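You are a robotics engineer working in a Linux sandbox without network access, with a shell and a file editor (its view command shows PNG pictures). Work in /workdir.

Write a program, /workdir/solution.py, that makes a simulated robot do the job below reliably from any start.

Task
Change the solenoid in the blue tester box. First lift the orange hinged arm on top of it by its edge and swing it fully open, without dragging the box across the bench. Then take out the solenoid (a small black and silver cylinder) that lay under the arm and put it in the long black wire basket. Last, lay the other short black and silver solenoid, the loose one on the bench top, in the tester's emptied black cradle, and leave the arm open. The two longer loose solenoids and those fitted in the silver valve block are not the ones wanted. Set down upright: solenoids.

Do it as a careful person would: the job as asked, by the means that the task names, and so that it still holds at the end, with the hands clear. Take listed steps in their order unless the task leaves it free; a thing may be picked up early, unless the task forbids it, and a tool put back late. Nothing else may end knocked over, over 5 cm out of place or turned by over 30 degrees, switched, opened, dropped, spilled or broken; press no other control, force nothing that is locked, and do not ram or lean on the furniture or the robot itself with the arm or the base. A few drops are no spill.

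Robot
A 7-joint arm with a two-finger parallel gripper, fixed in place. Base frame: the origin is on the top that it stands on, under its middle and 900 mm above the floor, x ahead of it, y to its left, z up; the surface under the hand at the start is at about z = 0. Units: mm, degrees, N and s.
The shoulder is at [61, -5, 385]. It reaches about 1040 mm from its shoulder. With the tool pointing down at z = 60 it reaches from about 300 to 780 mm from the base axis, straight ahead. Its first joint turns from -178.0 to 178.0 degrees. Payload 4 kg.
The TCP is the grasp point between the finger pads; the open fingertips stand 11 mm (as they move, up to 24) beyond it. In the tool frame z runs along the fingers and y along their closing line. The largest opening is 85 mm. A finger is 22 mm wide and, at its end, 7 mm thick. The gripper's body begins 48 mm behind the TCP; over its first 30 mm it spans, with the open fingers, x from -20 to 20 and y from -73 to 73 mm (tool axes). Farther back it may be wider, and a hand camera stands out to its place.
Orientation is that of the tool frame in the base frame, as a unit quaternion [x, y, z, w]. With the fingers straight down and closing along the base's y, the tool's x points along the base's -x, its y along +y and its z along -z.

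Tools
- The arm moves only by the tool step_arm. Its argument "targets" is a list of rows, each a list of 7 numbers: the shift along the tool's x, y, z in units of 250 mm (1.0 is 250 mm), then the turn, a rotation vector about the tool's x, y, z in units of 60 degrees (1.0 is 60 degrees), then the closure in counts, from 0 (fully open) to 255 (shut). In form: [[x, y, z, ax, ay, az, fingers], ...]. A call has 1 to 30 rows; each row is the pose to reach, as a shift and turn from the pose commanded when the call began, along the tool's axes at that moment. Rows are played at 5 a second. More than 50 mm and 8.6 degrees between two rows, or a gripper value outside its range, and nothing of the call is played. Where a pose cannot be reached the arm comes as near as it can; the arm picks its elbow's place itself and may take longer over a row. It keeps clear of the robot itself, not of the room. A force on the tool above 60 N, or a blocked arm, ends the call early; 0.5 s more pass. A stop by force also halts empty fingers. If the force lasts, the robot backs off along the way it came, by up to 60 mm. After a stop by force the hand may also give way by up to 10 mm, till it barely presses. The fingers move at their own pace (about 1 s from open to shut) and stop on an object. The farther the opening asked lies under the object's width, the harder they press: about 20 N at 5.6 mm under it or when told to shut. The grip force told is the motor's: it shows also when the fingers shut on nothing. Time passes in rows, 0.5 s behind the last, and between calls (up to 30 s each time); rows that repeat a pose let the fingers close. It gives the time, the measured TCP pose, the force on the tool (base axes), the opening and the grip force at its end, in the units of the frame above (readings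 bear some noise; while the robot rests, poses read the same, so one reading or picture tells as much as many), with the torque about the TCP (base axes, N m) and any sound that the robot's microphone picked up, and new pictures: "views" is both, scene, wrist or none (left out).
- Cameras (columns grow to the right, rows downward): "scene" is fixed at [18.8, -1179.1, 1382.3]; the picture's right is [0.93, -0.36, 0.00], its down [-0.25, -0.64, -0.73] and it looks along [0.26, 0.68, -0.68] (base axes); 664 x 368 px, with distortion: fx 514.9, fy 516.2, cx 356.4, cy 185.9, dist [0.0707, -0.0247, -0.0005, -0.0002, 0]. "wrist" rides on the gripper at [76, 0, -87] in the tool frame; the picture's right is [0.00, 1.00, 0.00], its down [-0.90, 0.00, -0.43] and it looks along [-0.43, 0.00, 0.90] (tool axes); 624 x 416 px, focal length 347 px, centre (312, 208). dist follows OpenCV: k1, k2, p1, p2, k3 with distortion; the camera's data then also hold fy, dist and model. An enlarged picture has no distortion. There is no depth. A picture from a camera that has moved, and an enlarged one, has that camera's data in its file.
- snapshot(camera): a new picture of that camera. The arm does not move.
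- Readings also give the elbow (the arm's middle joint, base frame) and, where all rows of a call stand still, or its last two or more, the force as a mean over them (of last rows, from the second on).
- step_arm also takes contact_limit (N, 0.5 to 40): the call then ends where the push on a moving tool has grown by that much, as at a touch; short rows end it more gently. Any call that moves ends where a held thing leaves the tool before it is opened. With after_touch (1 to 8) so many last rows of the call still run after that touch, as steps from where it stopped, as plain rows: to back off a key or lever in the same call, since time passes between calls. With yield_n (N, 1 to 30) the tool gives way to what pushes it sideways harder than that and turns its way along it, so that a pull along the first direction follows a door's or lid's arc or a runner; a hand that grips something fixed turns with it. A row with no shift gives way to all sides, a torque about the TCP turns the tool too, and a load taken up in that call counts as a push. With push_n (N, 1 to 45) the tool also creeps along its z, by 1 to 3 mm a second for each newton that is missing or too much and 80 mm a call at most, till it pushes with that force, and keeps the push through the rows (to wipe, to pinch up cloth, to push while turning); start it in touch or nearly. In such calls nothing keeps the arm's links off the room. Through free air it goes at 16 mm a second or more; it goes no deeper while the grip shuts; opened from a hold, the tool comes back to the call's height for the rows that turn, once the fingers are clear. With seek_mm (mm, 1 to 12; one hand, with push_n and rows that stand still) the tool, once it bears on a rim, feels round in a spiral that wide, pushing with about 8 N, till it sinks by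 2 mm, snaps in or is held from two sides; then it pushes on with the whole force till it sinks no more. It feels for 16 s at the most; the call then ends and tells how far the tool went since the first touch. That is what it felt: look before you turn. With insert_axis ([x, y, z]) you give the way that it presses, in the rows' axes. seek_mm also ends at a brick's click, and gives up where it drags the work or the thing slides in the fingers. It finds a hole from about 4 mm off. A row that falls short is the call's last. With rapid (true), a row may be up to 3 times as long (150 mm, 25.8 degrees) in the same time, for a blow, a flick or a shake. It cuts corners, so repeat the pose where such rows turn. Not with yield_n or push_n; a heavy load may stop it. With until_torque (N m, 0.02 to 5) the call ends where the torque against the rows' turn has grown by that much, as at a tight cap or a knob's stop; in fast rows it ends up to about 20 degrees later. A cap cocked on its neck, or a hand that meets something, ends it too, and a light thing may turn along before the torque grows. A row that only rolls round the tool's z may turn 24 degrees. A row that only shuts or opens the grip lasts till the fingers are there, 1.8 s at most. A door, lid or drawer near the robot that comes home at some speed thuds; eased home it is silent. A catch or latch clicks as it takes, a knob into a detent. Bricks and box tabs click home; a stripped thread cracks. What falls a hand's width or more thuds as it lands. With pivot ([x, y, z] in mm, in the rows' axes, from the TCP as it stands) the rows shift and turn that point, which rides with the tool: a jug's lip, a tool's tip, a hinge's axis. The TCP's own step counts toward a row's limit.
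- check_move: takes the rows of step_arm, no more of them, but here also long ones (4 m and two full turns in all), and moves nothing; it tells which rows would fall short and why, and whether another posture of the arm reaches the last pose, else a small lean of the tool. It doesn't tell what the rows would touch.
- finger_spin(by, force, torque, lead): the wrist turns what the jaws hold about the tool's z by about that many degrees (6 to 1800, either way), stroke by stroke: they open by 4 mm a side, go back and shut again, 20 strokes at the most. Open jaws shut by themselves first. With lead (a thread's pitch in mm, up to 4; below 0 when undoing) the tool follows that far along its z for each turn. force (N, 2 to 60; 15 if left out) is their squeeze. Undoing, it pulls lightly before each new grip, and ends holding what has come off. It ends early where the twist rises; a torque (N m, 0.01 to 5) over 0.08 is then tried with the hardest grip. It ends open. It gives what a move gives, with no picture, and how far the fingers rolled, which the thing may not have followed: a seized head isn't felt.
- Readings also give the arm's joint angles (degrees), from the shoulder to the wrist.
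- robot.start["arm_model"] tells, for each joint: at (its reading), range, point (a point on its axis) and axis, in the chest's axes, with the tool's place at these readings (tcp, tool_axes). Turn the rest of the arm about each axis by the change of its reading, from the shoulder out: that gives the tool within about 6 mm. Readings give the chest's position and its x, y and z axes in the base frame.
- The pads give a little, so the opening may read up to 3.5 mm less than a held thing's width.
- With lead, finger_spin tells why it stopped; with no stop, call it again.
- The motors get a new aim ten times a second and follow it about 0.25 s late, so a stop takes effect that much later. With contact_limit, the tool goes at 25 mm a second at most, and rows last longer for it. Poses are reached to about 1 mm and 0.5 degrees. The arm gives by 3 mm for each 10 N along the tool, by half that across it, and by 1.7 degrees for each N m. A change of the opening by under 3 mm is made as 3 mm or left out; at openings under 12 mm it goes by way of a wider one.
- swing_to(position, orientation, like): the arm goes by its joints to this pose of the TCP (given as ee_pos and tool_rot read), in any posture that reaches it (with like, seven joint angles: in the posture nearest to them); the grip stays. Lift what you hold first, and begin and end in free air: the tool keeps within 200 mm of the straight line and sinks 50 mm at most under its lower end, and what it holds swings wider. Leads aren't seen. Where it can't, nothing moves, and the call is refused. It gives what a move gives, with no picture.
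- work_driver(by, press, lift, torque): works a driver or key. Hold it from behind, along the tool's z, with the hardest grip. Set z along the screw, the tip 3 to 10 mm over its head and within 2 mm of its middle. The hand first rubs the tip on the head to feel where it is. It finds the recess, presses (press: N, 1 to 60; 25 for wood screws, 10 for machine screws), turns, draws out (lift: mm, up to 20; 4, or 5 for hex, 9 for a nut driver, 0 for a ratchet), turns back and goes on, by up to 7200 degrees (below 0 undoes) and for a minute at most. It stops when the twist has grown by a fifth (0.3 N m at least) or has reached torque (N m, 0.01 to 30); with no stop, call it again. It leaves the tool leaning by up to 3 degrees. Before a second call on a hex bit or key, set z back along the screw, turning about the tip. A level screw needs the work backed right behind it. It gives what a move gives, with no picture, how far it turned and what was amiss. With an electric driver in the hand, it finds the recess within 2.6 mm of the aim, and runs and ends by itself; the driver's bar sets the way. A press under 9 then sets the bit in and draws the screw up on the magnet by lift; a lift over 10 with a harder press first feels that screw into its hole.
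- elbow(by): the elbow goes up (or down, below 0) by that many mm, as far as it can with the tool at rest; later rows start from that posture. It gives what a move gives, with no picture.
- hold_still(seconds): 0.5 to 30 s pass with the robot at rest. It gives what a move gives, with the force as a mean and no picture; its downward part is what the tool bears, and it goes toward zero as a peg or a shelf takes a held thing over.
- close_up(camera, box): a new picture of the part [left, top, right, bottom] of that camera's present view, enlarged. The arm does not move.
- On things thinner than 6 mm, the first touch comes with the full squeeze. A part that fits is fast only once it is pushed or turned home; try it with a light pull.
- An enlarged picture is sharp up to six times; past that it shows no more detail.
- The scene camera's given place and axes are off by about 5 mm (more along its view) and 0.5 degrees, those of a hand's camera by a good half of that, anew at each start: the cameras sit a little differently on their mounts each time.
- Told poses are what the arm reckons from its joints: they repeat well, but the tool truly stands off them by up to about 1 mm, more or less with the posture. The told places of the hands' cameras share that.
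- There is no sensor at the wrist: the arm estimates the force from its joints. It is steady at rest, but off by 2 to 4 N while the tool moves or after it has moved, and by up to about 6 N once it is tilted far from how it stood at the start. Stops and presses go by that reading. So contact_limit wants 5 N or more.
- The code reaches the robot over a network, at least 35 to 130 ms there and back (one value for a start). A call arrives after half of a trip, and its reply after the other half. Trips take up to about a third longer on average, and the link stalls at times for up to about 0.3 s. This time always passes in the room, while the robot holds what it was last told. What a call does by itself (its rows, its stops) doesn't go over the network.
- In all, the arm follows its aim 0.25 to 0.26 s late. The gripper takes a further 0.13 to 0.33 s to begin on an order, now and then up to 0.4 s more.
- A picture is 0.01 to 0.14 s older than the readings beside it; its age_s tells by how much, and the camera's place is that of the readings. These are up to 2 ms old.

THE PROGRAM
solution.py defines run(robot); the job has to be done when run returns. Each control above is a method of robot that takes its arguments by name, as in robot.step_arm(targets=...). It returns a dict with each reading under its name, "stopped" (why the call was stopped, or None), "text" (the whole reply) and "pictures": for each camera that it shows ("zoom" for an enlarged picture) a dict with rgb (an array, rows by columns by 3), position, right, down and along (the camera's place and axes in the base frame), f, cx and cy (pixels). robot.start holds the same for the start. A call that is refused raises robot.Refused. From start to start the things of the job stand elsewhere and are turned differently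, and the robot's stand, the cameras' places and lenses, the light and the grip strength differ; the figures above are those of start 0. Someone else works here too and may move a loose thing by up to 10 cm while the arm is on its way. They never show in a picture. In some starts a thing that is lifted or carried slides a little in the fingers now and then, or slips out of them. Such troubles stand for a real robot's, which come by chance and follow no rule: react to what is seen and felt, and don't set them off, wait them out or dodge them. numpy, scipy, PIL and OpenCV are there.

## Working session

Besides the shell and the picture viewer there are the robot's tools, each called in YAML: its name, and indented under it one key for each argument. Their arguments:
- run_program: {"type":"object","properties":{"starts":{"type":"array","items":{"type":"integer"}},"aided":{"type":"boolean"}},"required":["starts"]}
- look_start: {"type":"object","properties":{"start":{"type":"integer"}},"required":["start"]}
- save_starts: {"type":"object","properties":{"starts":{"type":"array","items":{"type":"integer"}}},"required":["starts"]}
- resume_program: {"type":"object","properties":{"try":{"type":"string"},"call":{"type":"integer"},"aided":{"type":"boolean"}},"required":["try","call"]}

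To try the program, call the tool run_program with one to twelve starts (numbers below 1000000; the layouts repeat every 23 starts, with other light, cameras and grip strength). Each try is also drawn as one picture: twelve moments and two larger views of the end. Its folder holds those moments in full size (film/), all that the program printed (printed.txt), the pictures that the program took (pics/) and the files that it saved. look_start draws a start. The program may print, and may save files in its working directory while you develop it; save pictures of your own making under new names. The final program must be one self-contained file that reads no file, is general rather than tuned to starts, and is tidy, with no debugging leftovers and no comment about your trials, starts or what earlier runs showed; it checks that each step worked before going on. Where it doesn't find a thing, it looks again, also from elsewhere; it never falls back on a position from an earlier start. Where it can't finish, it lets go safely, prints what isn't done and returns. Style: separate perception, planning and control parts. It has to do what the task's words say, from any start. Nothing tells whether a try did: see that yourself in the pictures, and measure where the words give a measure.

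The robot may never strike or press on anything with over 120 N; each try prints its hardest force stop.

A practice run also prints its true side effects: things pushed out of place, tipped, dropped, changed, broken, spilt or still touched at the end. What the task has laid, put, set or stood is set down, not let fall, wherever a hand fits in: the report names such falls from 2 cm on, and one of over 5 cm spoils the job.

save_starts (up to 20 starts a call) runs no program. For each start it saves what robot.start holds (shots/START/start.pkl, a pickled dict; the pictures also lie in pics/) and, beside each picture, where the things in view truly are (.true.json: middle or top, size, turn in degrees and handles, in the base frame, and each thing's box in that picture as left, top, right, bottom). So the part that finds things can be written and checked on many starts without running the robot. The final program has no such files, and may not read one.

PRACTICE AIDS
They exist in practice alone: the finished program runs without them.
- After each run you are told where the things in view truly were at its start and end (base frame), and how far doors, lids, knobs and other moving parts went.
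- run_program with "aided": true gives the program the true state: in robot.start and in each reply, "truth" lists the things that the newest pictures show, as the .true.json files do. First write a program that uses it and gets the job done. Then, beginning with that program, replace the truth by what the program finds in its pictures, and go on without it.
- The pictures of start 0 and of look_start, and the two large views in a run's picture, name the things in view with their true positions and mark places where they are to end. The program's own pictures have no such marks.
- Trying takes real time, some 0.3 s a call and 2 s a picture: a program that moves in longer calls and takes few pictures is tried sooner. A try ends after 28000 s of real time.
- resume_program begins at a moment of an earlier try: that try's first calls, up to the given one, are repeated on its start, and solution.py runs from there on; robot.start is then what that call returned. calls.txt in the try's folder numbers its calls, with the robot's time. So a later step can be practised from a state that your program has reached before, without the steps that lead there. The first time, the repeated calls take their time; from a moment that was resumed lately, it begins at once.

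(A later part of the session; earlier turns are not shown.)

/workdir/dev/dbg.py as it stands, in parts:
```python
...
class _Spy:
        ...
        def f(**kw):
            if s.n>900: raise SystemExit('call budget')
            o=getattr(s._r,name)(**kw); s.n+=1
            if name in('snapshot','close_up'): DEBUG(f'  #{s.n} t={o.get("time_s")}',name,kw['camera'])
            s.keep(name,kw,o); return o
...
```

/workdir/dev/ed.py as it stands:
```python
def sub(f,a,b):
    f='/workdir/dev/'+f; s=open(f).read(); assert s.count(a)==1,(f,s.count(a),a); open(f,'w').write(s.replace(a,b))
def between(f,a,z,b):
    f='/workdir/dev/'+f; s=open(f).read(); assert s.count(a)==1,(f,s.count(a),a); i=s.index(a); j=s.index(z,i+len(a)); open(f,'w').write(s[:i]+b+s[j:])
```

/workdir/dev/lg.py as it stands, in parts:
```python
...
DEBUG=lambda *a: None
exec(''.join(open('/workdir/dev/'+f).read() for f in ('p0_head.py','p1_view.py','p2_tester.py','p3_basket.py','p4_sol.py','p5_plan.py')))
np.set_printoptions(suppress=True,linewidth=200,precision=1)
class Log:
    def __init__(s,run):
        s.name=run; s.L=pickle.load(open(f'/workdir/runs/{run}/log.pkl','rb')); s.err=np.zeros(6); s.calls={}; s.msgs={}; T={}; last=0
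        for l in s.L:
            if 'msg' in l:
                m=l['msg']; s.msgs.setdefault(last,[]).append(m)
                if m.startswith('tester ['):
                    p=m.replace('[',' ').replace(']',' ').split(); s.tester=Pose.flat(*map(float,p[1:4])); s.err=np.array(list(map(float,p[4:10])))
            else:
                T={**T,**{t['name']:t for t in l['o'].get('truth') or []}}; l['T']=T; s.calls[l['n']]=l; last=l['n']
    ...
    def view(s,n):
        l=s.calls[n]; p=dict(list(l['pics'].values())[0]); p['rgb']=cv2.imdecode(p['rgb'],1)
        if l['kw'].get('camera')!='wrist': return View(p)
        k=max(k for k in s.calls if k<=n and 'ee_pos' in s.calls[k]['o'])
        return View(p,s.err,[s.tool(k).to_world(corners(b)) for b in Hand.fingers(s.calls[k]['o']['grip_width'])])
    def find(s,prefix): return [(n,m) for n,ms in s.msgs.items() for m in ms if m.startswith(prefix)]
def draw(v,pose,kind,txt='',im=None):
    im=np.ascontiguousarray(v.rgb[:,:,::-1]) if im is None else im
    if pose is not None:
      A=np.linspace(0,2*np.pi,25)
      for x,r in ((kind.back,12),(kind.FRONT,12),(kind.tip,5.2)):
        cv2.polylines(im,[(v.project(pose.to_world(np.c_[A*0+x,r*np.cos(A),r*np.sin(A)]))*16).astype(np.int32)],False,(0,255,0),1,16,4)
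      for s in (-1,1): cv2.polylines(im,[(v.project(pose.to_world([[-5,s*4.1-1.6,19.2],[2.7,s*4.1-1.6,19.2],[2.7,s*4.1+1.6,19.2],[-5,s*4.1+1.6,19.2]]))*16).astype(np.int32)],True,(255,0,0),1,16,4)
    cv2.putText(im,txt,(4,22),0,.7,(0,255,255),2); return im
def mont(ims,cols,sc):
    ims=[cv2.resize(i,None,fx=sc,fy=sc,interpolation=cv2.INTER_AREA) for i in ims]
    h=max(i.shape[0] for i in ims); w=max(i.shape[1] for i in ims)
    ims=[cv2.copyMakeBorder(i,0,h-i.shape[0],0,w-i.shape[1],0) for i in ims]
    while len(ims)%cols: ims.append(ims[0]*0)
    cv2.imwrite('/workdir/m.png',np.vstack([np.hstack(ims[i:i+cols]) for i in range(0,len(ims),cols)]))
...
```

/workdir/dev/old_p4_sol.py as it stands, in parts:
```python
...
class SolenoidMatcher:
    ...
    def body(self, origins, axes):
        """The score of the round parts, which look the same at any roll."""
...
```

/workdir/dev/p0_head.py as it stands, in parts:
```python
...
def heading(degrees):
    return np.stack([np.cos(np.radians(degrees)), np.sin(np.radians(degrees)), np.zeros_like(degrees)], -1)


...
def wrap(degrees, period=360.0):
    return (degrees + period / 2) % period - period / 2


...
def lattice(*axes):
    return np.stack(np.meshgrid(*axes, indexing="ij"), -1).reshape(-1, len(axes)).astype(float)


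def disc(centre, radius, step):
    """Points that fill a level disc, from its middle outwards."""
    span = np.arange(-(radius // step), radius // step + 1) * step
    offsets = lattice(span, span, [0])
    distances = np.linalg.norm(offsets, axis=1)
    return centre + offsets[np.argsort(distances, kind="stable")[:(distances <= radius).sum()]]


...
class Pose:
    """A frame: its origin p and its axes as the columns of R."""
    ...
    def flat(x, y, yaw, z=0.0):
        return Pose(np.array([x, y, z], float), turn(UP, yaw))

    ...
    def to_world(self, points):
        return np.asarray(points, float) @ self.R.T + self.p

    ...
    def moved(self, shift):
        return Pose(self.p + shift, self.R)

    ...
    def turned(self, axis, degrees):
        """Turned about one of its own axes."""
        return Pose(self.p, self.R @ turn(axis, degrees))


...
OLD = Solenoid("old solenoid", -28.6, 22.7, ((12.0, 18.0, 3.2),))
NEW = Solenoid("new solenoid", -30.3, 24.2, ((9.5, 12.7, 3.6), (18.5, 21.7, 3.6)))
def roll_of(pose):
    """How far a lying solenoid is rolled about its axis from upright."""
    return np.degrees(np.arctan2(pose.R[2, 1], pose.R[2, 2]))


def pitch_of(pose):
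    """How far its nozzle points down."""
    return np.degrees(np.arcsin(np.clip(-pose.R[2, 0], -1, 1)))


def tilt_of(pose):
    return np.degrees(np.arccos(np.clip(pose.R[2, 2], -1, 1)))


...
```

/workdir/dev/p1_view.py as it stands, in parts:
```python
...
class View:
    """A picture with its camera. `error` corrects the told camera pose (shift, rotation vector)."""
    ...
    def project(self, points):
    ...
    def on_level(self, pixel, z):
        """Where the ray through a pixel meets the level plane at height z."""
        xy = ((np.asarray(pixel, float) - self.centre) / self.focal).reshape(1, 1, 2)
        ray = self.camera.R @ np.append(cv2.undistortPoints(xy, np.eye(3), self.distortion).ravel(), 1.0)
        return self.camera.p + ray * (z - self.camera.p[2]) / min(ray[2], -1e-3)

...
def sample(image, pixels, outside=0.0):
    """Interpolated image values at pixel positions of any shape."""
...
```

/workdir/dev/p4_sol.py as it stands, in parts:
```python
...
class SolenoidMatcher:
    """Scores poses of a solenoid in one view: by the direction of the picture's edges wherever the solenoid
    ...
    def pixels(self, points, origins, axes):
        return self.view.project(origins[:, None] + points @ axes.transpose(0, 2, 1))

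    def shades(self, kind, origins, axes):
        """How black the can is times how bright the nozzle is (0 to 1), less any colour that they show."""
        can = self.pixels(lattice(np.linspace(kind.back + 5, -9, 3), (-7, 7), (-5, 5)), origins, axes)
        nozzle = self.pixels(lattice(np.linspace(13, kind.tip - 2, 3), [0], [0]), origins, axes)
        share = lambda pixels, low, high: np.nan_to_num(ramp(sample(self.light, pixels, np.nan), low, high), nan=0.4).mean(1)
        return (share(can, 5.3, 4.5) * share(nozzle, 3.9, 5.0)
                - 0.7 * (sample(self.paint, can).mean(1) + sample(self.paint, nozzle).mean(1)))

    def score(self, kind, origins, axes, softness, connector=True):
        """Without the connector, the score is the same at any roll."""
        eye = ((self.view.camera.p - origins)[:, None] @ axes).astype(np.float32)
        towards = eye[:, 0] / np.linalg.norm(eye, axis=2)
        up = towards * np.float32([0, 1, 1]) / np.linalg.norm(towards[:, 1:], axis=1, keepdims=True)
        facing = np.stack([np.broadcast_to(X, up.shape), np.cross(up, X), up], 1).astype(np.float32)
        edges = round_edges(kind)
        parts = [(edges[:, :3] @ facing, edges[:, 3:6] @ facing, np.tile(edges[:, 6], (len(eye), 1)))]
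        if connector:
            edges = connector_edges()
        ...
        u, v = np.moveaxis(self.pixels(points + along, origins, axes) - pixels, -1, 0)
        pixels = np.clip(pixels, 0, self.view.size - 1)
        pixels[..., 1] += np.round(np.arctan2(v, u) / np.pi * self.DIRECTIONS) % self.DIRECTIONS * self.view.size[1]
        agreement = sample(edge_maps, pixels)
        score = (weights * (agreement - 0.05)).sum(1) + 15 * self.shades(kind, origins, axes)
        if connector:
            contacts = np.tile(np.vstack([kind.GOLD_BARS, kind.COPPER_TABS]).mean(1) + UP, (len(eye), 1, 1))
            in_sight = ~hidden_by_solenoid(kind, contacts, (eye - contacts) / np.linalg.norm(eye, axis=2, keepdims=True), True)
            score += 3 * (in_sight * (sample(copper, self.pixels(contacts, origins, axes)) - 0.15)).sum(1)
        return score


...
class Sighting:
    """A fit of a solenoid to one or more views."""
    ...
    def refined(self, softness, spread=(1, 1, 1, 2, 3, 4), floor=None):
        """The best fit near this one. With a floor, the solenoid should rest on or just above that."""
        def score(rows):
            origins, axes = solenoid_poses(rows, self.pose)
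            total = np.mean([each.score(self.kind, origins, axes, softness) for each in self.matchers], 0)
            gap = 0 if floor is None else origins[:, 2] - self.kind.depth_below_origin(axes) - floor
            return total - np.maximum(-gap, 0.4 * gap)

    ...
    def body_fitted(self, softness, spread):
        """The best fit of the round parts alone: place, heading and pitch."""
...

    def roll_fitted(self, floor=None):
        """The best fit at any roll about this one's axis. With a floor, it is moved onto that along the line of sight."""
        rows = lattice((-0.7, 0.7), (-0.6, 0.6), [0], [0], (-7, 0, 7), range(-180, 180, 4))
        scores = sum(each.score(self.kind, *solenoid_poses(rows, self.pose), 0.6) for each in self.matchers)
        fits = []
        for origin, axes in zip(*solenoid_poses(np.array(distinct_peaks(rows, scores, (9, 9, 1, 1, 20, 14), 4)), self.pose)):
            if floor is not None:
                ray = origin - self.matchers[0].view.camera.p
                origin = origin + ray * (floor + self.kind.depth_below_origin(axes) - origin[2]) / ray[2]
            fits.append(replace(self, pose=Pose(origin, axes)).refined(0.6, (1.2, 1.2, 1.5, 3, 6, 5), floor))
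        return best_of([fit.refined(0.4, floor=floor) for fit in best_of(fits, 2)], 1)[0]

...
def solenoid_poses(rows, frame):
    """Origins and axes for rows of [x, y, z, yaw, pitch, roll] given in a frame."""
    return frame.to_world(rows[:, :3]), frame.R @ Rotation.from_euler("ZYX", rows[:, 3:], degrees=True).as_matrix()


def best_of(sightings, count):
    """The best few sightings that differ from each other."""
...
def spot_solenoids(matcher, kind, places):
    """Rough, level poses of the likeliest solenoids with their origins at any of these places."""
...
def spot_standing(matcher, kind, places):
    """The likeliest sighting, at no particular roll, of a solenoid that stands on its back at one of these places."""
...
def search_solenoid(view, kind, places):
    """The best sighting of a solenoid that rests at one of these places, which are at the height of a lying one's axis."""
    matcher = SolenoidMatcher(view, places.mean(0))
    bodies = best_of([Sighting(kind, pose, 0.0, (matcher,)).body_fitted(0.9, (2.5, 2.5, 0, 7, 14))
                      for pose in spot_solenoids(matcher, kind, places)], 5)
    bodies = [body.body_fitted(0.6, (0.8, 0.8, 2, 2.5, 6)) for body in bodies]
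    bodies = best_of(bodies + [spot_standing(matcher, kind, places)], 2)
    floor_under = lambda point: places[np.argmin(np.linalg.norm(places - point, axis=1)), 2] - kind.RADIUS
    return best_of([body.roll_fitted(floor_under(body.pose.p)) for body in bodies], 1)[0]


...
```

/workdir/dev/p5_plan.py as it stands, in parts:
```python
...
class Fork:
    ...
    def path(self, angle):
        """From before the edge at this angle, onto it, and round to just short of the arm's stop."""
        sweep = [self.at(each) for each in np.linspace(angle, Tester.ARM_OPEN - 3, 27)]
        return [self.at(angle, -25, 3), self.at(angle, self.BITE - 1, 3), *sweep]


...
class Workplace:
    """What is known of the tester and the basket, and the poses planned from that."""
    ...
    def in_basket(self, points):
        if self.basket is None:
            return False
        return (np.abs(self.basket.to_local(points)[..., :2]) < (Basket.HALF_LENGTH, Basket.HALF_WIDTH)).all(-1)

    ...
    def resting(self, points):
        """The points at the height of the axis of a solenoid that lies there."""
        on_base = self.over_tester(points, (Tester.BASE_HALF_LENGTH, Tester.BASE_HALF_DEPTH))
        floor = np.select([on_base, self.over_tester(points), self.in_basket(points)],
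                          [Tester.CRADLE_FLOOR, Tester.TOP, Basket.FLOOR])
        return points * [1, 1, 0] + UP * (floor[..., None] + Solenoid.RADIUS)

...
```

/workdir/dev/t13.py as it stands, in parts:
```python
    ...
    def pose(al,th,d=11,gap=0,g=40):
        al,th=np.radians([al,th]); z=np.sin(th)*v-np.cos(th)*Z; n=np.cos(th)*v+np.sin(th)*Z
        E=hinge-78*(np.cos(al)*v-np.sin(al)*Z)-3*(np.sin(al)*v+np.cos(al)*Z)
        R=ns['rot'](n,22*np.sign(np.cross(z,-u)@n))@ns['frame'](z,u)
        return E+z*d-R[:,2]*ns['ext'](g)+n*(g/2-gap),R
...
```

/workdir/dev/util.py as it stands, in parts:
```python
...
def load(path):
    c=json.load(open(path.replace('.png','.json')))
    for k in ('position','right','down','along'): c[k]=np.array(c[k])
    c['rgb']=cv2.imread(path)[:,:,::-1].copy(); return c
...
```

View /workdir/m.png

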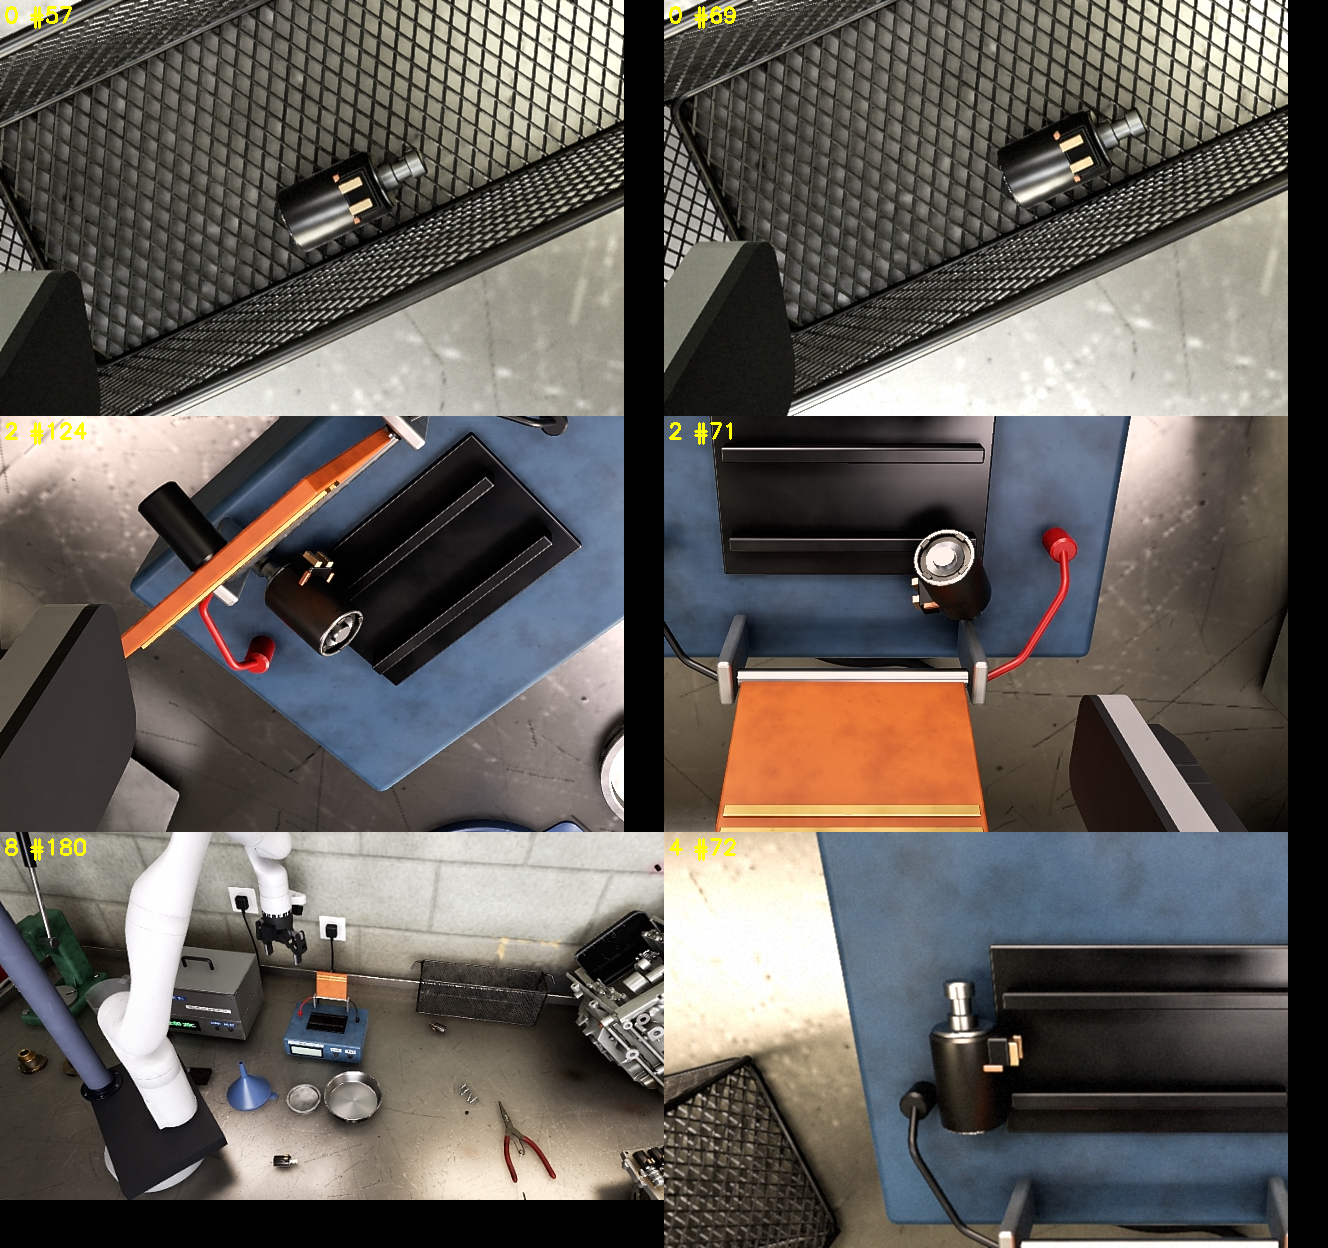

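```bash
cd /workdir/dev; export OMP_NUM_THREADS=1 OPENBLAS_NUM_THREADS=1; cat > t44.py <<'E'
from lg import *
L=Log('025_start0'); W=Workplace(None); W.tester=L.tester; W.basket=Pose.flat(800.5,-18.2,-6.6)
for n,c in ((57,[738,-40]),(69,[748,-42])):
    v=L.view(n); true=Pose.flat(c[0]+3,c[1],-6,16.5); m=SolenoidMatcher(v,true.p)
    s=Sighting(OLD,true,0,(m,)).refined(0.9,(2,2,0,3,3,4)).refined(0.4)
    o,a=s.pose.p[None],s.pose.R[None]
    print(n,s.pose.p,s.pose.yaw,pitch_of(s.pose),roll_of(s.pose),s.score,'shade',m.shades(OLD,o,a),[m.score(OLD,o,a,k,False) for k in (1.6,.9,.6)])
    print(' can,nozzle',[sample(m.light,v.project(s.pose.to_world([[x,0,0]])))[0] for x in (-17,17)])
    places=W.resting(disc(v.on_level(v.size/2,16.5),35,3))
    P=spot_solenoids(m,OLD,places)
    for p in P[:14]: print('   ',p.p,round(p.yaw),m.score(OLD,p.p[None],p.R[None],1.6,False),m.shades(OLD,p.p[None],p.R[None]))
E
python t44.py; grep -h -A3 "^basket short" ../runs/0{17,18,19,22,23,25}_*/debug.txt | grep "fit wrist old 35" | awk '{printf "%s ", $NF}'; grep -h -A6 "^basket short" ../runs/0{17,18,25}_*/debug.txt | grep "fit wrist old 35" | awk '{printf "%s ", $NF}'
```

```text
57 [741.1 -39.6  15.7] -5.645831789347315 1.122894157705892 -0.11970943209877312 34.24485922087412 shade [0.5] [array([13.1]), array([16.7]), array([17.7])]
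 can,nozzle [np.float32(4.3356333), np.float32(5.177824)]
    [701.3 -42.2  16.5] -12 [15.3] [1.]
    [710.3 -42.2  16.5] 0 [14.8] [1.]
    [740.3 -39.2  16.5] -12 [14.8] [0.7]
    [710.3 -42.2  16.5] -12 [14.7] [1.]
    [740.3 -42.2  16.5] 0 [14.3] [0.9]
    [701.3 -39.2  16.5] 0 [13.7] [0.9]
    [734.3 -45.2  16.5] 180 [13.7] [1.]
    [740.3 -30.2  16.5] -132 [12.8] [0.9]
    [731.3 -30.2  16.5] -132 [12.6] [0.9]
    [743.3 -48.2  16.5] 156 [11.6] [0.9]
    [701.3 -33.2  16.5] -36 [11.6] [0.9]
    [734.3 -48.2  16.5] 156 [11.2] [0.9]
    [722.3 -24.2  16.5] -72 [11.1] [0.8]
    [704.3 -48.2  16.5] 24 [10.9] [1.]
69 [751.8 -40.4  15.8] -9.418962510083052 0.3853444422851507 4.263926959897704 32.276268903642745 shade [0.7] [array([16.2]), array([18.8]), array([18.9])]
 can,nozzle [np.float32(4.762534), np.float32(5.2162504)]
    [713.9 -43.5  16.5] -12 [15.2] [0.9]
    [710.9 -40.5  16.5] 0 [15.2] [0.9]
    [719.9 -43.5  16.5] 0 [15.1] [1.]
    [722.9 -43.5  16.5] -12 [13.5] [0.9]
    [716.9 -73.5  12. ] -108 [12.4] [1.]
    [701.9 -70.5  12. ] -132 [12.3] [1.]
    [689.9 -70.5  12. ] -96 [12.3] [1.]
    [686.9 -67.5  12. ] -132 [12.1] [1.]
    [731.9 -28.5  16.5] -72 [12.] [0.8]
    [686.9 -67.5  12. ] -72 [11.8] [1.]
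    [698.9 -70.5  12. ] -108 [11.7] [1.]
    [707.9 -70.5  12. ] -72 [11.6] [1.]
    [707.9 -70.5  12. ] -108 [11.5] [1.]
    [722.9 -55.5  16.5] 36 [11.4] [1.]
23.2 42.2 44.4 40.0 36.8 42.5 44.3 41.6 42.3 45.9 47.2 43.5 42.3 39.6 35.9 39.0 40.6 37.4 39.5 39.5 42.6 38.7 36.1 36.1 32.9 48.6 48.2 40.9 46.2 42.4 37.9 43.1 48.7 44.1 45.9 40.1 37.8 47.1 41.9 27.1 38.3 36.4 37.2 34.4 23.2 42.2 44.4 40.0 36.8 42.5 44.3 41.6 42.3 45.9 47.2 43.5 42.3 27.1 38.3 36.4 37.2 34.4 
```

```bash
cd /workdir/dev; head -c 900 t37.py; echo ------; head -c 900 t38.py; echo; ls ../runs | awk -F_ '{print $1}' | uniq -c | tr '\n' ' '; python - <<'E'
from lg import *
L=Log('025_start9'); c=[c for c in L.calls.values() if c['name']=='close_up'][5]; print(c['kw'], c['T']['spare solenoid'])
E
```

```text
from t13 import *
import t13
mode=sys.argv[1]; N=int(sys.argv[2]); rg=np.random.default_rng(1); res=[]; t0=time.time(); tm=0
for i in range(N):
    s=int(rg.integers(23)); K,W,T,mount=setup(s); W.basket=W.near_end_first(W.basket)
    while True:
        yaw,roll=rg.uniform(-180,180),rg.uniform(-108,108)
        if mode=='top': F=W.tester; xy=rg.uniform([-100,-70],[100,45]); z=87
        if mode=='side': F=W.tester; xy=rg.uniform([-170,-140],[170,100]); z=12
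        if mode=='basket': F=W.basket; xy=rg.uniform([-150,-35],[-40,35]); z=16.5; yaw=rg.normal(0,25)
        P=Pose.flat(*xy,yaw,z).turned(X,roll)
        ax=P.to_world(lattice(np.linspace(-28,5,8),[0],[0])); ring=np.vstack([ax+P.R[:,1]*0+12*heading(yaw+90)*k for k in (-1,1)]+[P.to_world([[23,0,0]])])
        if mode=='side' and ((np.abs(ring[:,0])<110)&(np.abs(ring[:,1])<83)).any(): continue
        if mode=='basket' and ((np.abs(r------
from t13 import *
import t13
for s in range(int(sys.argv[1]),23,2):
    K,W,T,mount=setup(s); W.basket=W.near_end_first(W.basket); t0=time.time()
    O=W.tester*Pose.flat(11,0,0,91); r=[]
    for grip in (Grip.by_ends(OLD,8),Grip.by_ends(OLD,5),Grip.by_block(OLD)):
        p=W.plan_set_down(OLD,grip,grip.held(-1,0),any_roll=True); r.append(p and (round(p.gap,1),round(p.pitch),round(p.lean)))
    g=W.plan_grasp_for_basket(OLD,O)
    L=T['lock-up solenoid']; N=Pose.flat(*L['centre'][:2],L['yaw'],12); h=W.plan_grasp_for_cradle(NEW,N,[]); c,lay=W.plan_laying(h.grip,h.held)
    print(s,str(r).replace('np.float64',''),W.admits(g.tool,g.grip),'new depth',round(Hand.fingertip(h.grip.width)-h.grip.hold),K.to_polar(h.tool)[3:].round(),round(c),round(time.time()-t0))

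      1 003       1 004       1 005       1 006       4 007       4 008       4 009       1 010       6 011       3 012       3 013       8 014       4 015       6 016       8 017       6 018       8 019       1 020       1 021      10 022      10 023       1 024       8 025 {'camera': 'wrist', 'box': [149, 59, 446, 258]} {'name': 'spare solenoid', 'centre': [555.0, 102.0, 102.0], 'size': [51.0, 24.0, 31.0], 'yaw': 5.0, 'tilt': 132, 'foot_top_z': [71.0, 133.0]}
```

```bash
cd /workdir/dev; export OMP_NUM_THREADS=1 OPENBLAS_NUM_THREADS=1; cat > mkbench.py <<'E'
from lg import *
import os
pos,neg=[],[]
for d in sorted(glob.glob('/workdir/runs/0*')):
    run=os.path.basename(d)
    if int(run[:3])<14 or run[:3]=='020' or not os.path.exists(d+'/log.pkl') or os.path.getsize(d+'/log.pkl')>8e8: continue
    try: L=Log(run); L.tester
    except Exception as e: continue
    if not any(c['T'] for c in L.calls.values()): continue
    W=Workplace(None); W.tester=L.tester
    for n,m in L.find('basket fit')[:1]:
        p=m.replace('[',' ').replace(']',' ').split(); W.basket=Pose.flat(float(p[2]),float(p[3]),float(p[5]))
    for n,m in L.find('fit '):
        p=m.replace('[',' ').replace(']',' ').split()
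        if p[1] not in('wrist','scene') or p[2] not in('old','new'): continue
        name='spare solenoid' if p[2]=='old' else 'lock-up solenoid'; rad=float(p[3]); c=L.calls[n]
        now={t['name']:t for t in c['o'].get('truth') or []}; t=now.get(name) or c['T'].get(name)
        if t is None: continue
        v=L.view(n); mid=v.on_level(v.size/2-.5,W.resting(np.array(list(map(float,p[4:7]))))[2])
        dist=np.linalg.norm((mid-t['centre'])[:2]); other=c['T'].get('lock-up solenoid' if p[2]=='old' else 'spare solenoid')
        case=dict(run=run,n=n,kind=p[2],rad=rad,places=W.resting(disc(mid,rad,3)),t=t,pic=list(c['pics'].values())[0],err=L.err if p[1]=='wrist' else np.zeros(6),hand=v.hand,cam=p[1],basket=bool(W.in_basket(np.array(t['centre']))))
        if dist<rad-3: pos.append(case)
        elif dist>rad+50 and (other is None or np.linalg.norm((mid-other['centre'])[:2])>rad+50): neg.append(case)
rng=np.random.default_rng(0); print(len(pos),len(neg)); neg=[neg[i] for i in rng.permutation(len(neg))[:200]]
pickle.dump((pos,neg),open('/tmp/bench.pkl','wb'))
E
cat > bench.py <<'E'
from lg import *
import multiprocessing as mp
pos,neg=pickle.load(open('/tmp/bench.pkl','rb'))
def view(c):
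    p=dict(c['pic']); p['rgb']=cv2.imdecode(p['rgb'],1); return View(p,c['err'],c['hand'])
def one(c):
    k=OLD if c['kind']=='old' else NEW; t=time.time(); s=search_solenoid(view(c),k,c['places'])
    mid=s.pose.to_world(k.middle)
    return np.linalg.norm((mid-c['t']['centre'])[:2]),abs(tilt_of(s.pose)-c['t']['tilt']),s.score,time.time()-t,s.pose.p,s.pose.R
if __name__=='__main__':
    with mp.Pool(2) as P: R=P.map(one,pos+neg,4)
    pickle.dump(R,open(f'/tmp/bench_{sys.argv[1]}.pkl','wb')); A=np.array([r[:4] for r in R]); a,b=A[:len(pos)],A[len(pos):]
    tol=np.array([8 if c['cam']=='wrist' else 22 for c in pos]); ok=(a[:,0]<tol)&(a[:,2]>26)
    print('pos',len(pos),'found',ok.sum(),'tilt ok',(ok&(a[:,1]<20)).sum(),'wrong>26',((a[:,0]>=tol)&(a[:,2]>26)).sum(),'| neg',len(neg),'>26',(b[:,2]>26).sum(),'>33',(b[:,2]>33).sum(),'max',b[:,2].max().round(1),'t',A[:,3].mean().round(2))
    if len(sys.argv)>2:
        for i in np.where(~ok)[0]: c=pos[i]; print(i,c['run'],c['n'],c['cam'],c['kind'],'basket'*c['basket'],c['t']['centre'],c['t']['tilt'],a[i,:3])
E
python mkbench.py; timeout 560 python bench.py base v
```

```text
242 1038
pos 242 found 214 tilt ok 201 wrong>26 9 | neg 200 >26 19 >33 2 max 42.8 t 1.34
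1 015_start0 52 wrist old basket [771.0, -42.0, 19.0] 0 [  4.3 142.8  22. ]
62 017_start0 54 wrist old basket [754.0, -44.0, 19.0] 0 [ 24.7 173.1  22.9]
64 017_start0 57 wrist old basket [754.0, -44.0, 19.0] 0 [ 17.7 152.   23. ]
143 018_start3 92 wrist new  [487.0, -144.0, 25.0] 108 [25.7 43.1 28.3]
144 018_start3 97 wrist new  [487.0, -144.0, 25.0] 108 [ 8.9  4.7 51.3]
145 018_start3 100 wrist new  [487.0, -144.0, 25.0] 108 [ 8.8  3.2 52. ]
157 025_start0 57 wrist old basket [738.0, -40.0, 19.0] 0 [ 34.8 153.6  27.1]
158 025_start0 71 wrist old basket [748.0, -42.0, 19.0] 0 [ 5.3 13.4 25.7]
159 025_start0 75 wrist old basket [748.0, -42.0, 19.0] 0 [ 5.1 12.2 24.3]
160 025_start0 84 wrist old basket [748.0, -42.0, 19.0] 0 [ 34.5 154.6  24.4]
162 025_start0 100 wrist old basket [748.0, -42.0, 19.0] 0 [ 34.4 154.9  22.8]
163 025_start0 137 wrist old basket [748.0, -42.0, 19.0] 0 [ 5.1 12.3 24. ]
164 025_start0 141 wrist old basket [748.0, -42.0, 19.0] 0 [ 5.1 12.3 24.1]
165 025_start0 151 wrist old basket [748.0, -42.0, 19.0] 0 [ 34.8 154.5  24.7]
167 025_start0 166 wrist old basket [748.0, -42.0, 19.0] 0 [ 34.8 154.6  23.5]
172 025_start12 231 wrist old  [512.0, 60.0, 94.0] 30 [19.6 26.8 41.4]
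200 025_start2 71 wrist old  [505.0, 109.0, 94.0] 103 [31.4 36.7 25.4]
201 025_start2 124 wrist old  [505.0, 109.0, 94.0] 103 [32.3 73.2 20.8]
217 025_start9 56 wrist old  [555.0, 102.0, 102.0] 132 [46.  34.4 34.1]
218 025_start9 84 wrist old  [555.0, 102.0, 102.0] 132 [56.8 12.4 21.3]
219 025_start9 308 wrist old  [418.0, 60.0, 15.0] 30 [ 17.  117.4  27.5]
220 025_start9 320 wrist old  [418.0, 60.0, 15.0] 30 [ 16.6 115.4  27.8]
222 025_start9 380 wrist old  [451.0, 105.0, 86.0] 108 [56.5 55.4 28. ]
231 025_start9 519 wrist new  [474.0, 30.0, 15.0] 164 [  2.1 149.5  22.9]
232 025_start9 524 wrist new  [474.0, 30.0, 15.0] 164 [78.3 12.  21.4]
235 025_start9 602 wrist new  [474.0, 30.0, 15.0] 164 [24.5 45.  15.9]
236 025_start9 603 wrist new  [474.0, 30.0, 15.0] 164 [ 28.4 112.5  16.6]
237 025_start9 735 wrist new  [469.0, 20.0, 27.0] 90 [ 5.9  1.1 25.3]
```

```bash
cd /workdir/dev; export OMP_NUM_THREADS=1 OPENBLAS_NUM_THREADS=1; cat > bshow.py <<'E'
from bench import *
R=pickle.load(open(f'/tmp/bench_{sys.argv[1]}.pkl','rb')); C=pos+neg
ids=[int(a) for a in sys.argv[2:] if a!='neg']+([i for i in sorted(range(len(pos),len(C)),key=lambda i:-R[i][2])[:3]] if 'neg' in sys.argv else [])
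ims=[]
for i in ids:
    v=view(C[i]); im=draw(v,Pose(*R[i][4:]),OLD if C[i]['kind']=='old' else NEW,f'{i} {C[i]["kind"]} {R[i][2]:.0f}'); ims.append(im[40:376,112:512]); cv2.putText(ims[-1],f'{i} {C[i]["kind"]} {R[i][2]:.0f}',(4,22),0,.7,(0,255,255),2)
mont(ims,3,1)
E
python bshow.py base 172 217 219 222 231 237 neg
```

```text
(no output)
```

View /workdir/m.png

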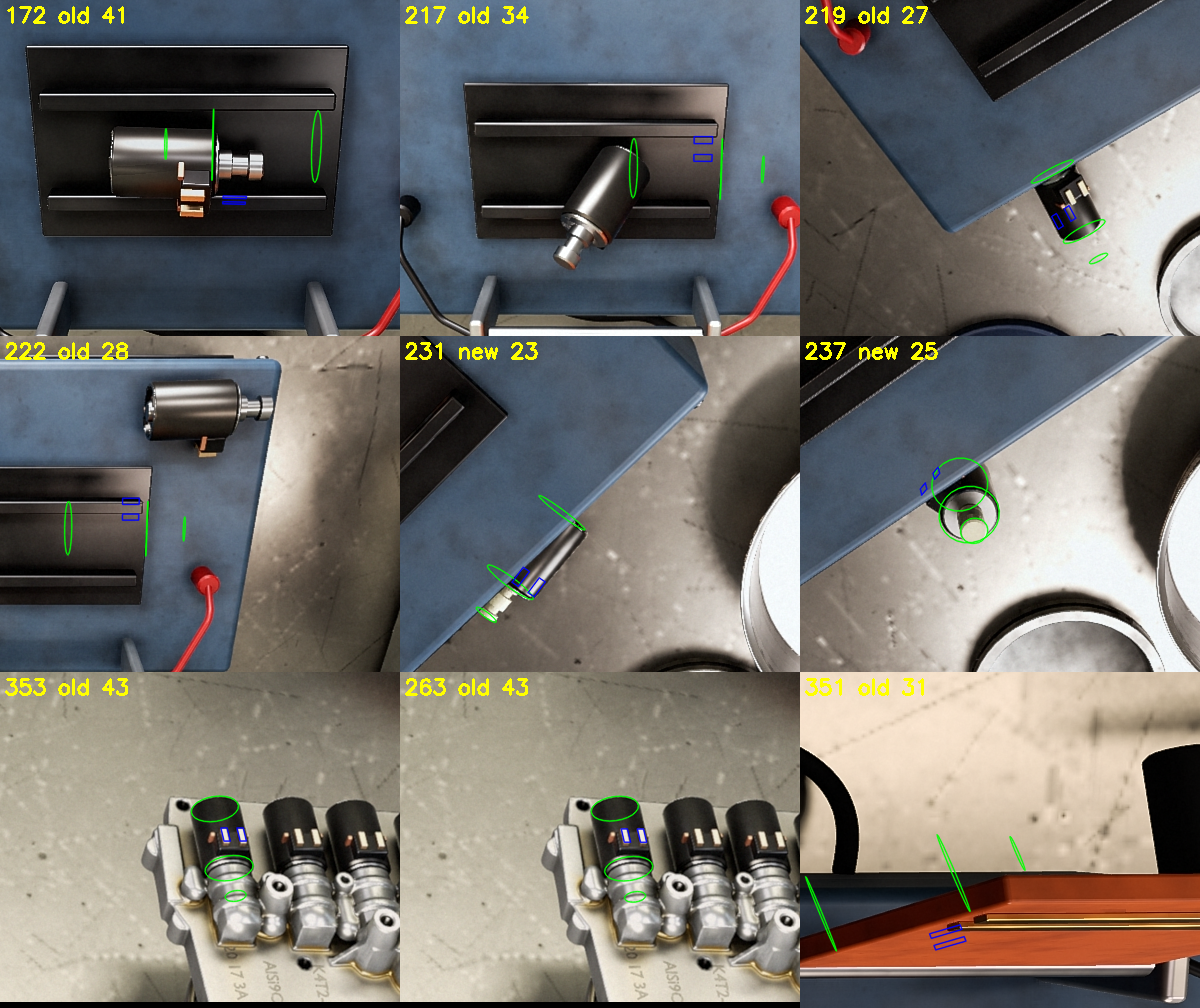

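```bash
cd /workdir/dev; export OMP_NUM_THREADS=1 OPENBLAS_NUM_THREADS=1; cat > t45.py <<'E'
from bench import *
R=pickle.load(open('/tmp/bench_base.pkl','rb'))
for i in (1,62,157,172,217,218,222,200,143):
    c=pos[i]; k=OLD if c['kind']=='old' else NEW; v=view(c); m=SolenoidMatcher(v,c['places'].mean(0)); t=c['t']
    best=[]
    for yaw in (t['yaw'],t['yaw']+180):
      for pitch in (-20,0,20):
        P=Pose.flat(*t['centre'][:2],yaw,t['centre'][2]-2).turned(Y,pitch); P=P.moved(P.R[:,0]*3)
        best.append(Sighting(k,P,0,(m,)).body_fitted(.9,(3,3,1,6,8)).body_fitted(.6,(.8,.8,2,2.5,6)).roll_fitted())
    s=best_of(best,1)[0]; o,a=s.pose.p[None],s.pose.R[None]; f=Pose(*R[i][4:]); fo,fa=f.p[None],f.R[None]
    can=sample(m.light,m.pixels(lattice(np.linspace(k.back+5,-9,3),(-7,7),(-5,5)),o,a))[0]
    print(i,'true',round(s.score,1),s.pose.p,round(pitch_of(s.pose)),round(roll_of(s.pose)),'sh',m.shades(k,o,a).round(2),'body',np.ravel([m.score(k,o,a,x,False) for x in (1.6,.9,.6)]),'can',np.sort(can)[[0,3,6,9,11]],'| false',round(R[i][2],1),m.shades(k,fo,fa),np.ravel([m.score(k,fo,fa,x,False) for x in (1.6,.9,.6)]))
E
python t45.py
```

```text
1 true 43.9 [773.6 -43.   13.5] 0 0 sh [0.7] body [17.9 21.9 24.1] can [3.  3.2 4.6 5.2 5.4] | false 22.0 [0.9] [17.3 19.2 19. ]
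62 true 31.7 [757.1 -45.6  15.3] 1 -7 sh [1.] body [15.8 15.7 16.6] can [4.1 4.2 4.3 4.4 4.7] | false 22.9 [0.9] [15.6 20.7 22.3]
157 true 35.1 [740.9 -39.8  14. ] 1 0 sh [0.5] body [13.4 17.1 18.3] can [3.1 3.2 5.1 5.4 5.4] | false 27.1 [1.] [19.  23.8 25.2]
172 true 52.5 [508.6  59.9  92.4] -2 30 sh [0.8] body [20.8 27.7 31.1] can [3.6 4.  4.5 4.9 5. ] | false 41.4 [0.9] [23.  30.7 33.5]
217 true 34.1 [554.2  99.3 105. ] -40 -175 sh [0.9] body [26.5 31.  32.8] can [3.5 3.7 4.1 4.5 5. ] | false 34.1 [0.9] [22.6 28.6 30.9]
218 true 18.1 [567.7  95.8  96.9] 51 26 sh [1.] body [14.5 14.9 15. ] can [2.6 3.  3.3 3.5 3.8] | false 21.3 [0.6] [15.7 18.  18.9]
222 true 39.5 [444.8 105.2  82.2] -8 118 sh [0.7] body [24.6 26.7 27.5] can [3.6 4.2 4.4 5.4 5.5] | false 28.0 [0.8] [18.6 22.9 23.9]
200 true 28.7 [499.9 101.   95.6] -39 -6 sh [0.7] body [18.6 21.7 22.8] can [3.1 3.3 3.5 4.9 5.2] | false 25.4 [1.] [19.1 21.7 23.2]
143 true 56.1 [ 482.8 -147.7   25. ] 1 -101 sh [0.9] body [31.2 36.8 38.3] can [3.2 3.3 3.6 3.8 4.1] | false 28.3 [1.] [18.6 22.6 23.8]
```

```bash
cd /workdir/dev; export OMP_NUM_THREADS=1 OPENBLAS_NUM_THREADS=1; cp p4_sol.py p4_sol.bak; python - <<'E'
from ed import *
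sub('p4_sol.py','''            score += 3 * (in_sight * (sample(copper, self.pixels(contacts, origins, axes)) - 0.15)).sum(1)
        return score
''','''            return score + 3 * (in_sight * (sample(copper, self.pixels(contacts, origins, axes)) - 0.15)).sum(1)
        anywhere_round = (heading(np.arange(-100, 101, 20))[:, ::-1] * 17 - 2 * X) @ facing
        return score + 8 * sample(copper, self.pixels(anywhere_round, origins, axes)).max(1)
''')
sub('p4_sol.py','''        """Without the connector, the score is the same at any roll."""''','''        """Without the connector, the score is the same at any roll, and copper counts anywhere round the can's front."""''')
between('p4_sol.py','    def roll_fitted(self, floor=None):','        fits = []','''    def roughly_rolled(self):
        """At the best of a few rolls, now scored with its connector."""
        origins, axes = solenoid_poses(lattice((-1, 1), (-1, 1), [0], [0], [0], range(-180, 180, 10)), self.pose)
        return replace(self, score=self.matchers[0].score(self.kind, origins, axes, 0.9).max())

    def roll_fitted(self, floor=None):
        """The best fit at any roll about this one's axis. With a floor, it is moved onto that along the line of sight."""
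        rows = lattice((-0.7, 0.7), (-0.6, 0.6), [0], [0], (-7, 0, 7), range(-180, 180, 4))
        scores = sum(each.score(self.kind, *solenoid_poses(rows, self.pose), 0.6) for each in self.matchers)
''')
sub('p4_sol.py','''    bodies = best_of([Sighting(kind, pose, 0.0, (matcher,)).body_fitted(0.9, (2.5, 2.5, 0, 7, 14))
                      for pose in spot_solenoids(matcher, kind, places)], 5)
    bodies = [body.body_fitted(0.6, (0.8, 0.8, 2, 2.5, 6)) for body in bodies]
    bodies = best_of(bodies + [spot_standing(matcher, kind, places)], 2)
''','''    bodies = best_of([Sighting(kind, pose, 0.0, (matcher,)).body_fitted(0.9, (2.5, 2.5, 0, 7, 14)).roughly_rolled()
                      for pose in spot_solenoids(matcher, kind, places)], 5)
    bodies = [body.body_fitted(0.6, (0.8, 0.8, 2, 2.5, 6)) for body in bodies] + [spot_standing(matcher, kind, places)]
    bodies = best_of([body.roughly_rolled() for body in bodies], 2)
''')
E
timeout 570 python bench.py v1 v
```

```text
pos 242 found 221 tilt ok 209 wrong>26 9 | neg 200 >26 16 >33 2 max 42.9 t 1.42
1 015_start0 52 wrist old basket [771.0, -42.0, 19.0] 0 [  4.3 142.5  22. ]
6 015_start0 149 wrist new  [440.0, 200.0, 95.0] 0 [ 19.1 111.2  31.7]
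62 017_start0 54 wrist old basket [754.0, -44.0, 19.0] 0 [ 30.8 155.6  22.9]
64 017_start0 57 wrist old basket [754.0, -44.0, 19.0] 0 [ 28.4 148.   23.7]
71 017_start10 82 wrist old  [424.0, 144.0, 91.0] 173 [39.3 55.9 28. ]
101 017_start18 93 wrist new  [543.0, 20.0, 95.0] 0 [ 23.6 172.6  30.5]
143 018_start3 92 wrist new  [487.0, -144.0, 25.0] 108 [16.3 36.3 32.1]
145 018_start3 100 wrist new  [487.0, -144.0, 25.0] 108 [ 8.9  3.6 51.8]
163 025_start0 137 wrist old basket [748.0, -42.0, 19.0] 0 [ 5.1 12.4 24. ]
200 025_start2 71 wrist old  [505.0, 109.0, 94.0] 103 [ 4.3 31.7 23.2]
201 025_start2 124 wrist old  [505.0, 109.0, 94.0] 103 [42.7 14.2 25.2]
216 025_start9 51 wrist old  [555.0, 102.0, 102.0] 132 [58.  34.3 27.3]
217 025_start9 56 wrist old  [555.0, 102.0, 102.0] 132 [46.1 34.2 33.8]
218 025_start9 84 wrist old  [555.0, 102.0, 102.0] 132 [56.8 12.5 21.3]
219 025_start9 308 wrist old  [418.0, 60.0, 15.0] 30 [ 16.8 117.5  27.4]
222 025_start9 380 wrist old  [451.0, 105.0, 86.0] 108 [55.1 40.6 26.5]
231 025_start9 519 wrist new  [474.0, 30.0, 15.0] 164 [ 2.4 14.  19.5]
232 025_start9 524 wrist new  [474.0, 30.0, 15.0] 164 [ 74.3 151.   21.1]
235 025_start9 602 wrist new  [474.0, 30.0, 15.0] 164 [24.3 45.6 15.5]
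236 025_start9 603 wrist new  [474.0, 30.0, 15.0] 164 [22.8 89.  14.8]
237 025_start9 735 wrist new  [469.0, 20.0, 27.0] 90 [ 5.9  1.1 25.3]
```

```bash
cd /workdir/dev; export OMP_NUM_THREADS=1 OPENBLAS_NUM_THREADS=1; cat > t46.py <<'E'
from bench import *
for i in map(int,sys.argv[1:]):
    c=pos[i]; k=OLD if c['kind']=='old' else NEW; v=view(c); m=SolenoidMatcher(v,c['places'].mean(0)); t=c['t']
    near=lambda p: np.linalg.norm((p.to_world(k.middle)-t['centre'])[:2])<7 and abs(wrap(p.yaw-t['yaw'],360 if t['tilt']<20 else 180))<20
    P=spot_solenoids(m,k,c['places']); B=[Sighting(k,p,0,(m,)).body_fitted(0.9,(2.5,2.5,0,7,14)) for p in P]; Rr=[b.roughly_rolled() for b in B]
    print(i,t['centre'],t['yaw'],t['tilt'],'coarse',[j for j,p in enumerate(P) if near(p)],'body',' '.join(f"{'*'*int(near(b.pose))}{b.score:.0f}/{r.score:.0f}" for b,r in zip(B,Rr)))
E
python t46.py 1 6 62 64 71 101 163 216 222
```

```text
1 [771.0, -42.0, 19.0] -7.0 0 coarse [0] body *25/19 20/15 21/18 21/16 21/17 22/12 25/15 *21/16 24/14 16/13 16/15 18/16 18/14 16/11
6 [440.0, 200.0, 95.0] 135.0 0 coarse [0] body *25/16 22/14 26/23 21/17 17/15 21/20 20/19 19/18 18/13 17/11 22/24 20/16 17/15 19/15
62 [754.0, -44.0, 19.0] -5.0 0 coarse [0, 2] body *25/19 20/16 *20/18 20/16 19/18 24/15 19/12 16/11 17/11 19/13 20/16 18/11 19/14 17/10
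64 [754.0, -44.0, 19.0] -5.0 0 coarse [0] body *22/24 *25/20 21/13 26/14 27/16 19/18 21/14 19/13 16/13 18/15 19/15 19/14 17/14 17/14
71 [424.0, 144.0, 91.0] 136.0 173 coarse [13] body 27/19 25/17 25/19 22/14 26/23 19/11 19/12 23/20 25/20 17/13 18/13 20/12 26/17 *29/17
101 [543.0, 20.0, 95.0] 136.0 0 coarse [3] body 29/22 26/15 21/14 *29/23 18/14 18/17 17/12 22/11 17/13 18/10 18/14 28/21 18/16 22/14
163 [748.0, -42.0, 19.0] -6.0 0 coarse [0, 1] body *23/21 *25/20 21/15 22/18 22/18 19/15 26/16 18/15 18/16 18/16 *25/19 25/15 17/14 17/15
216 [555.0, 102.0, 102.0] 5.0 132 coarse [1, 11] body 25/21 *28/21 20/18 *20/12 25/18 19/13 20/16 24/19 21/18 23/17 19/11 *20/13 20/15 *28/20
222 [451.0, 105.0, 86.0] 137.0 108 coarse [13] body 22/15 22/17 21/18 23/16 25/15 22/13 26/21 22/13 20/13 20/13 22/16 20/15 22/14 27/14
```

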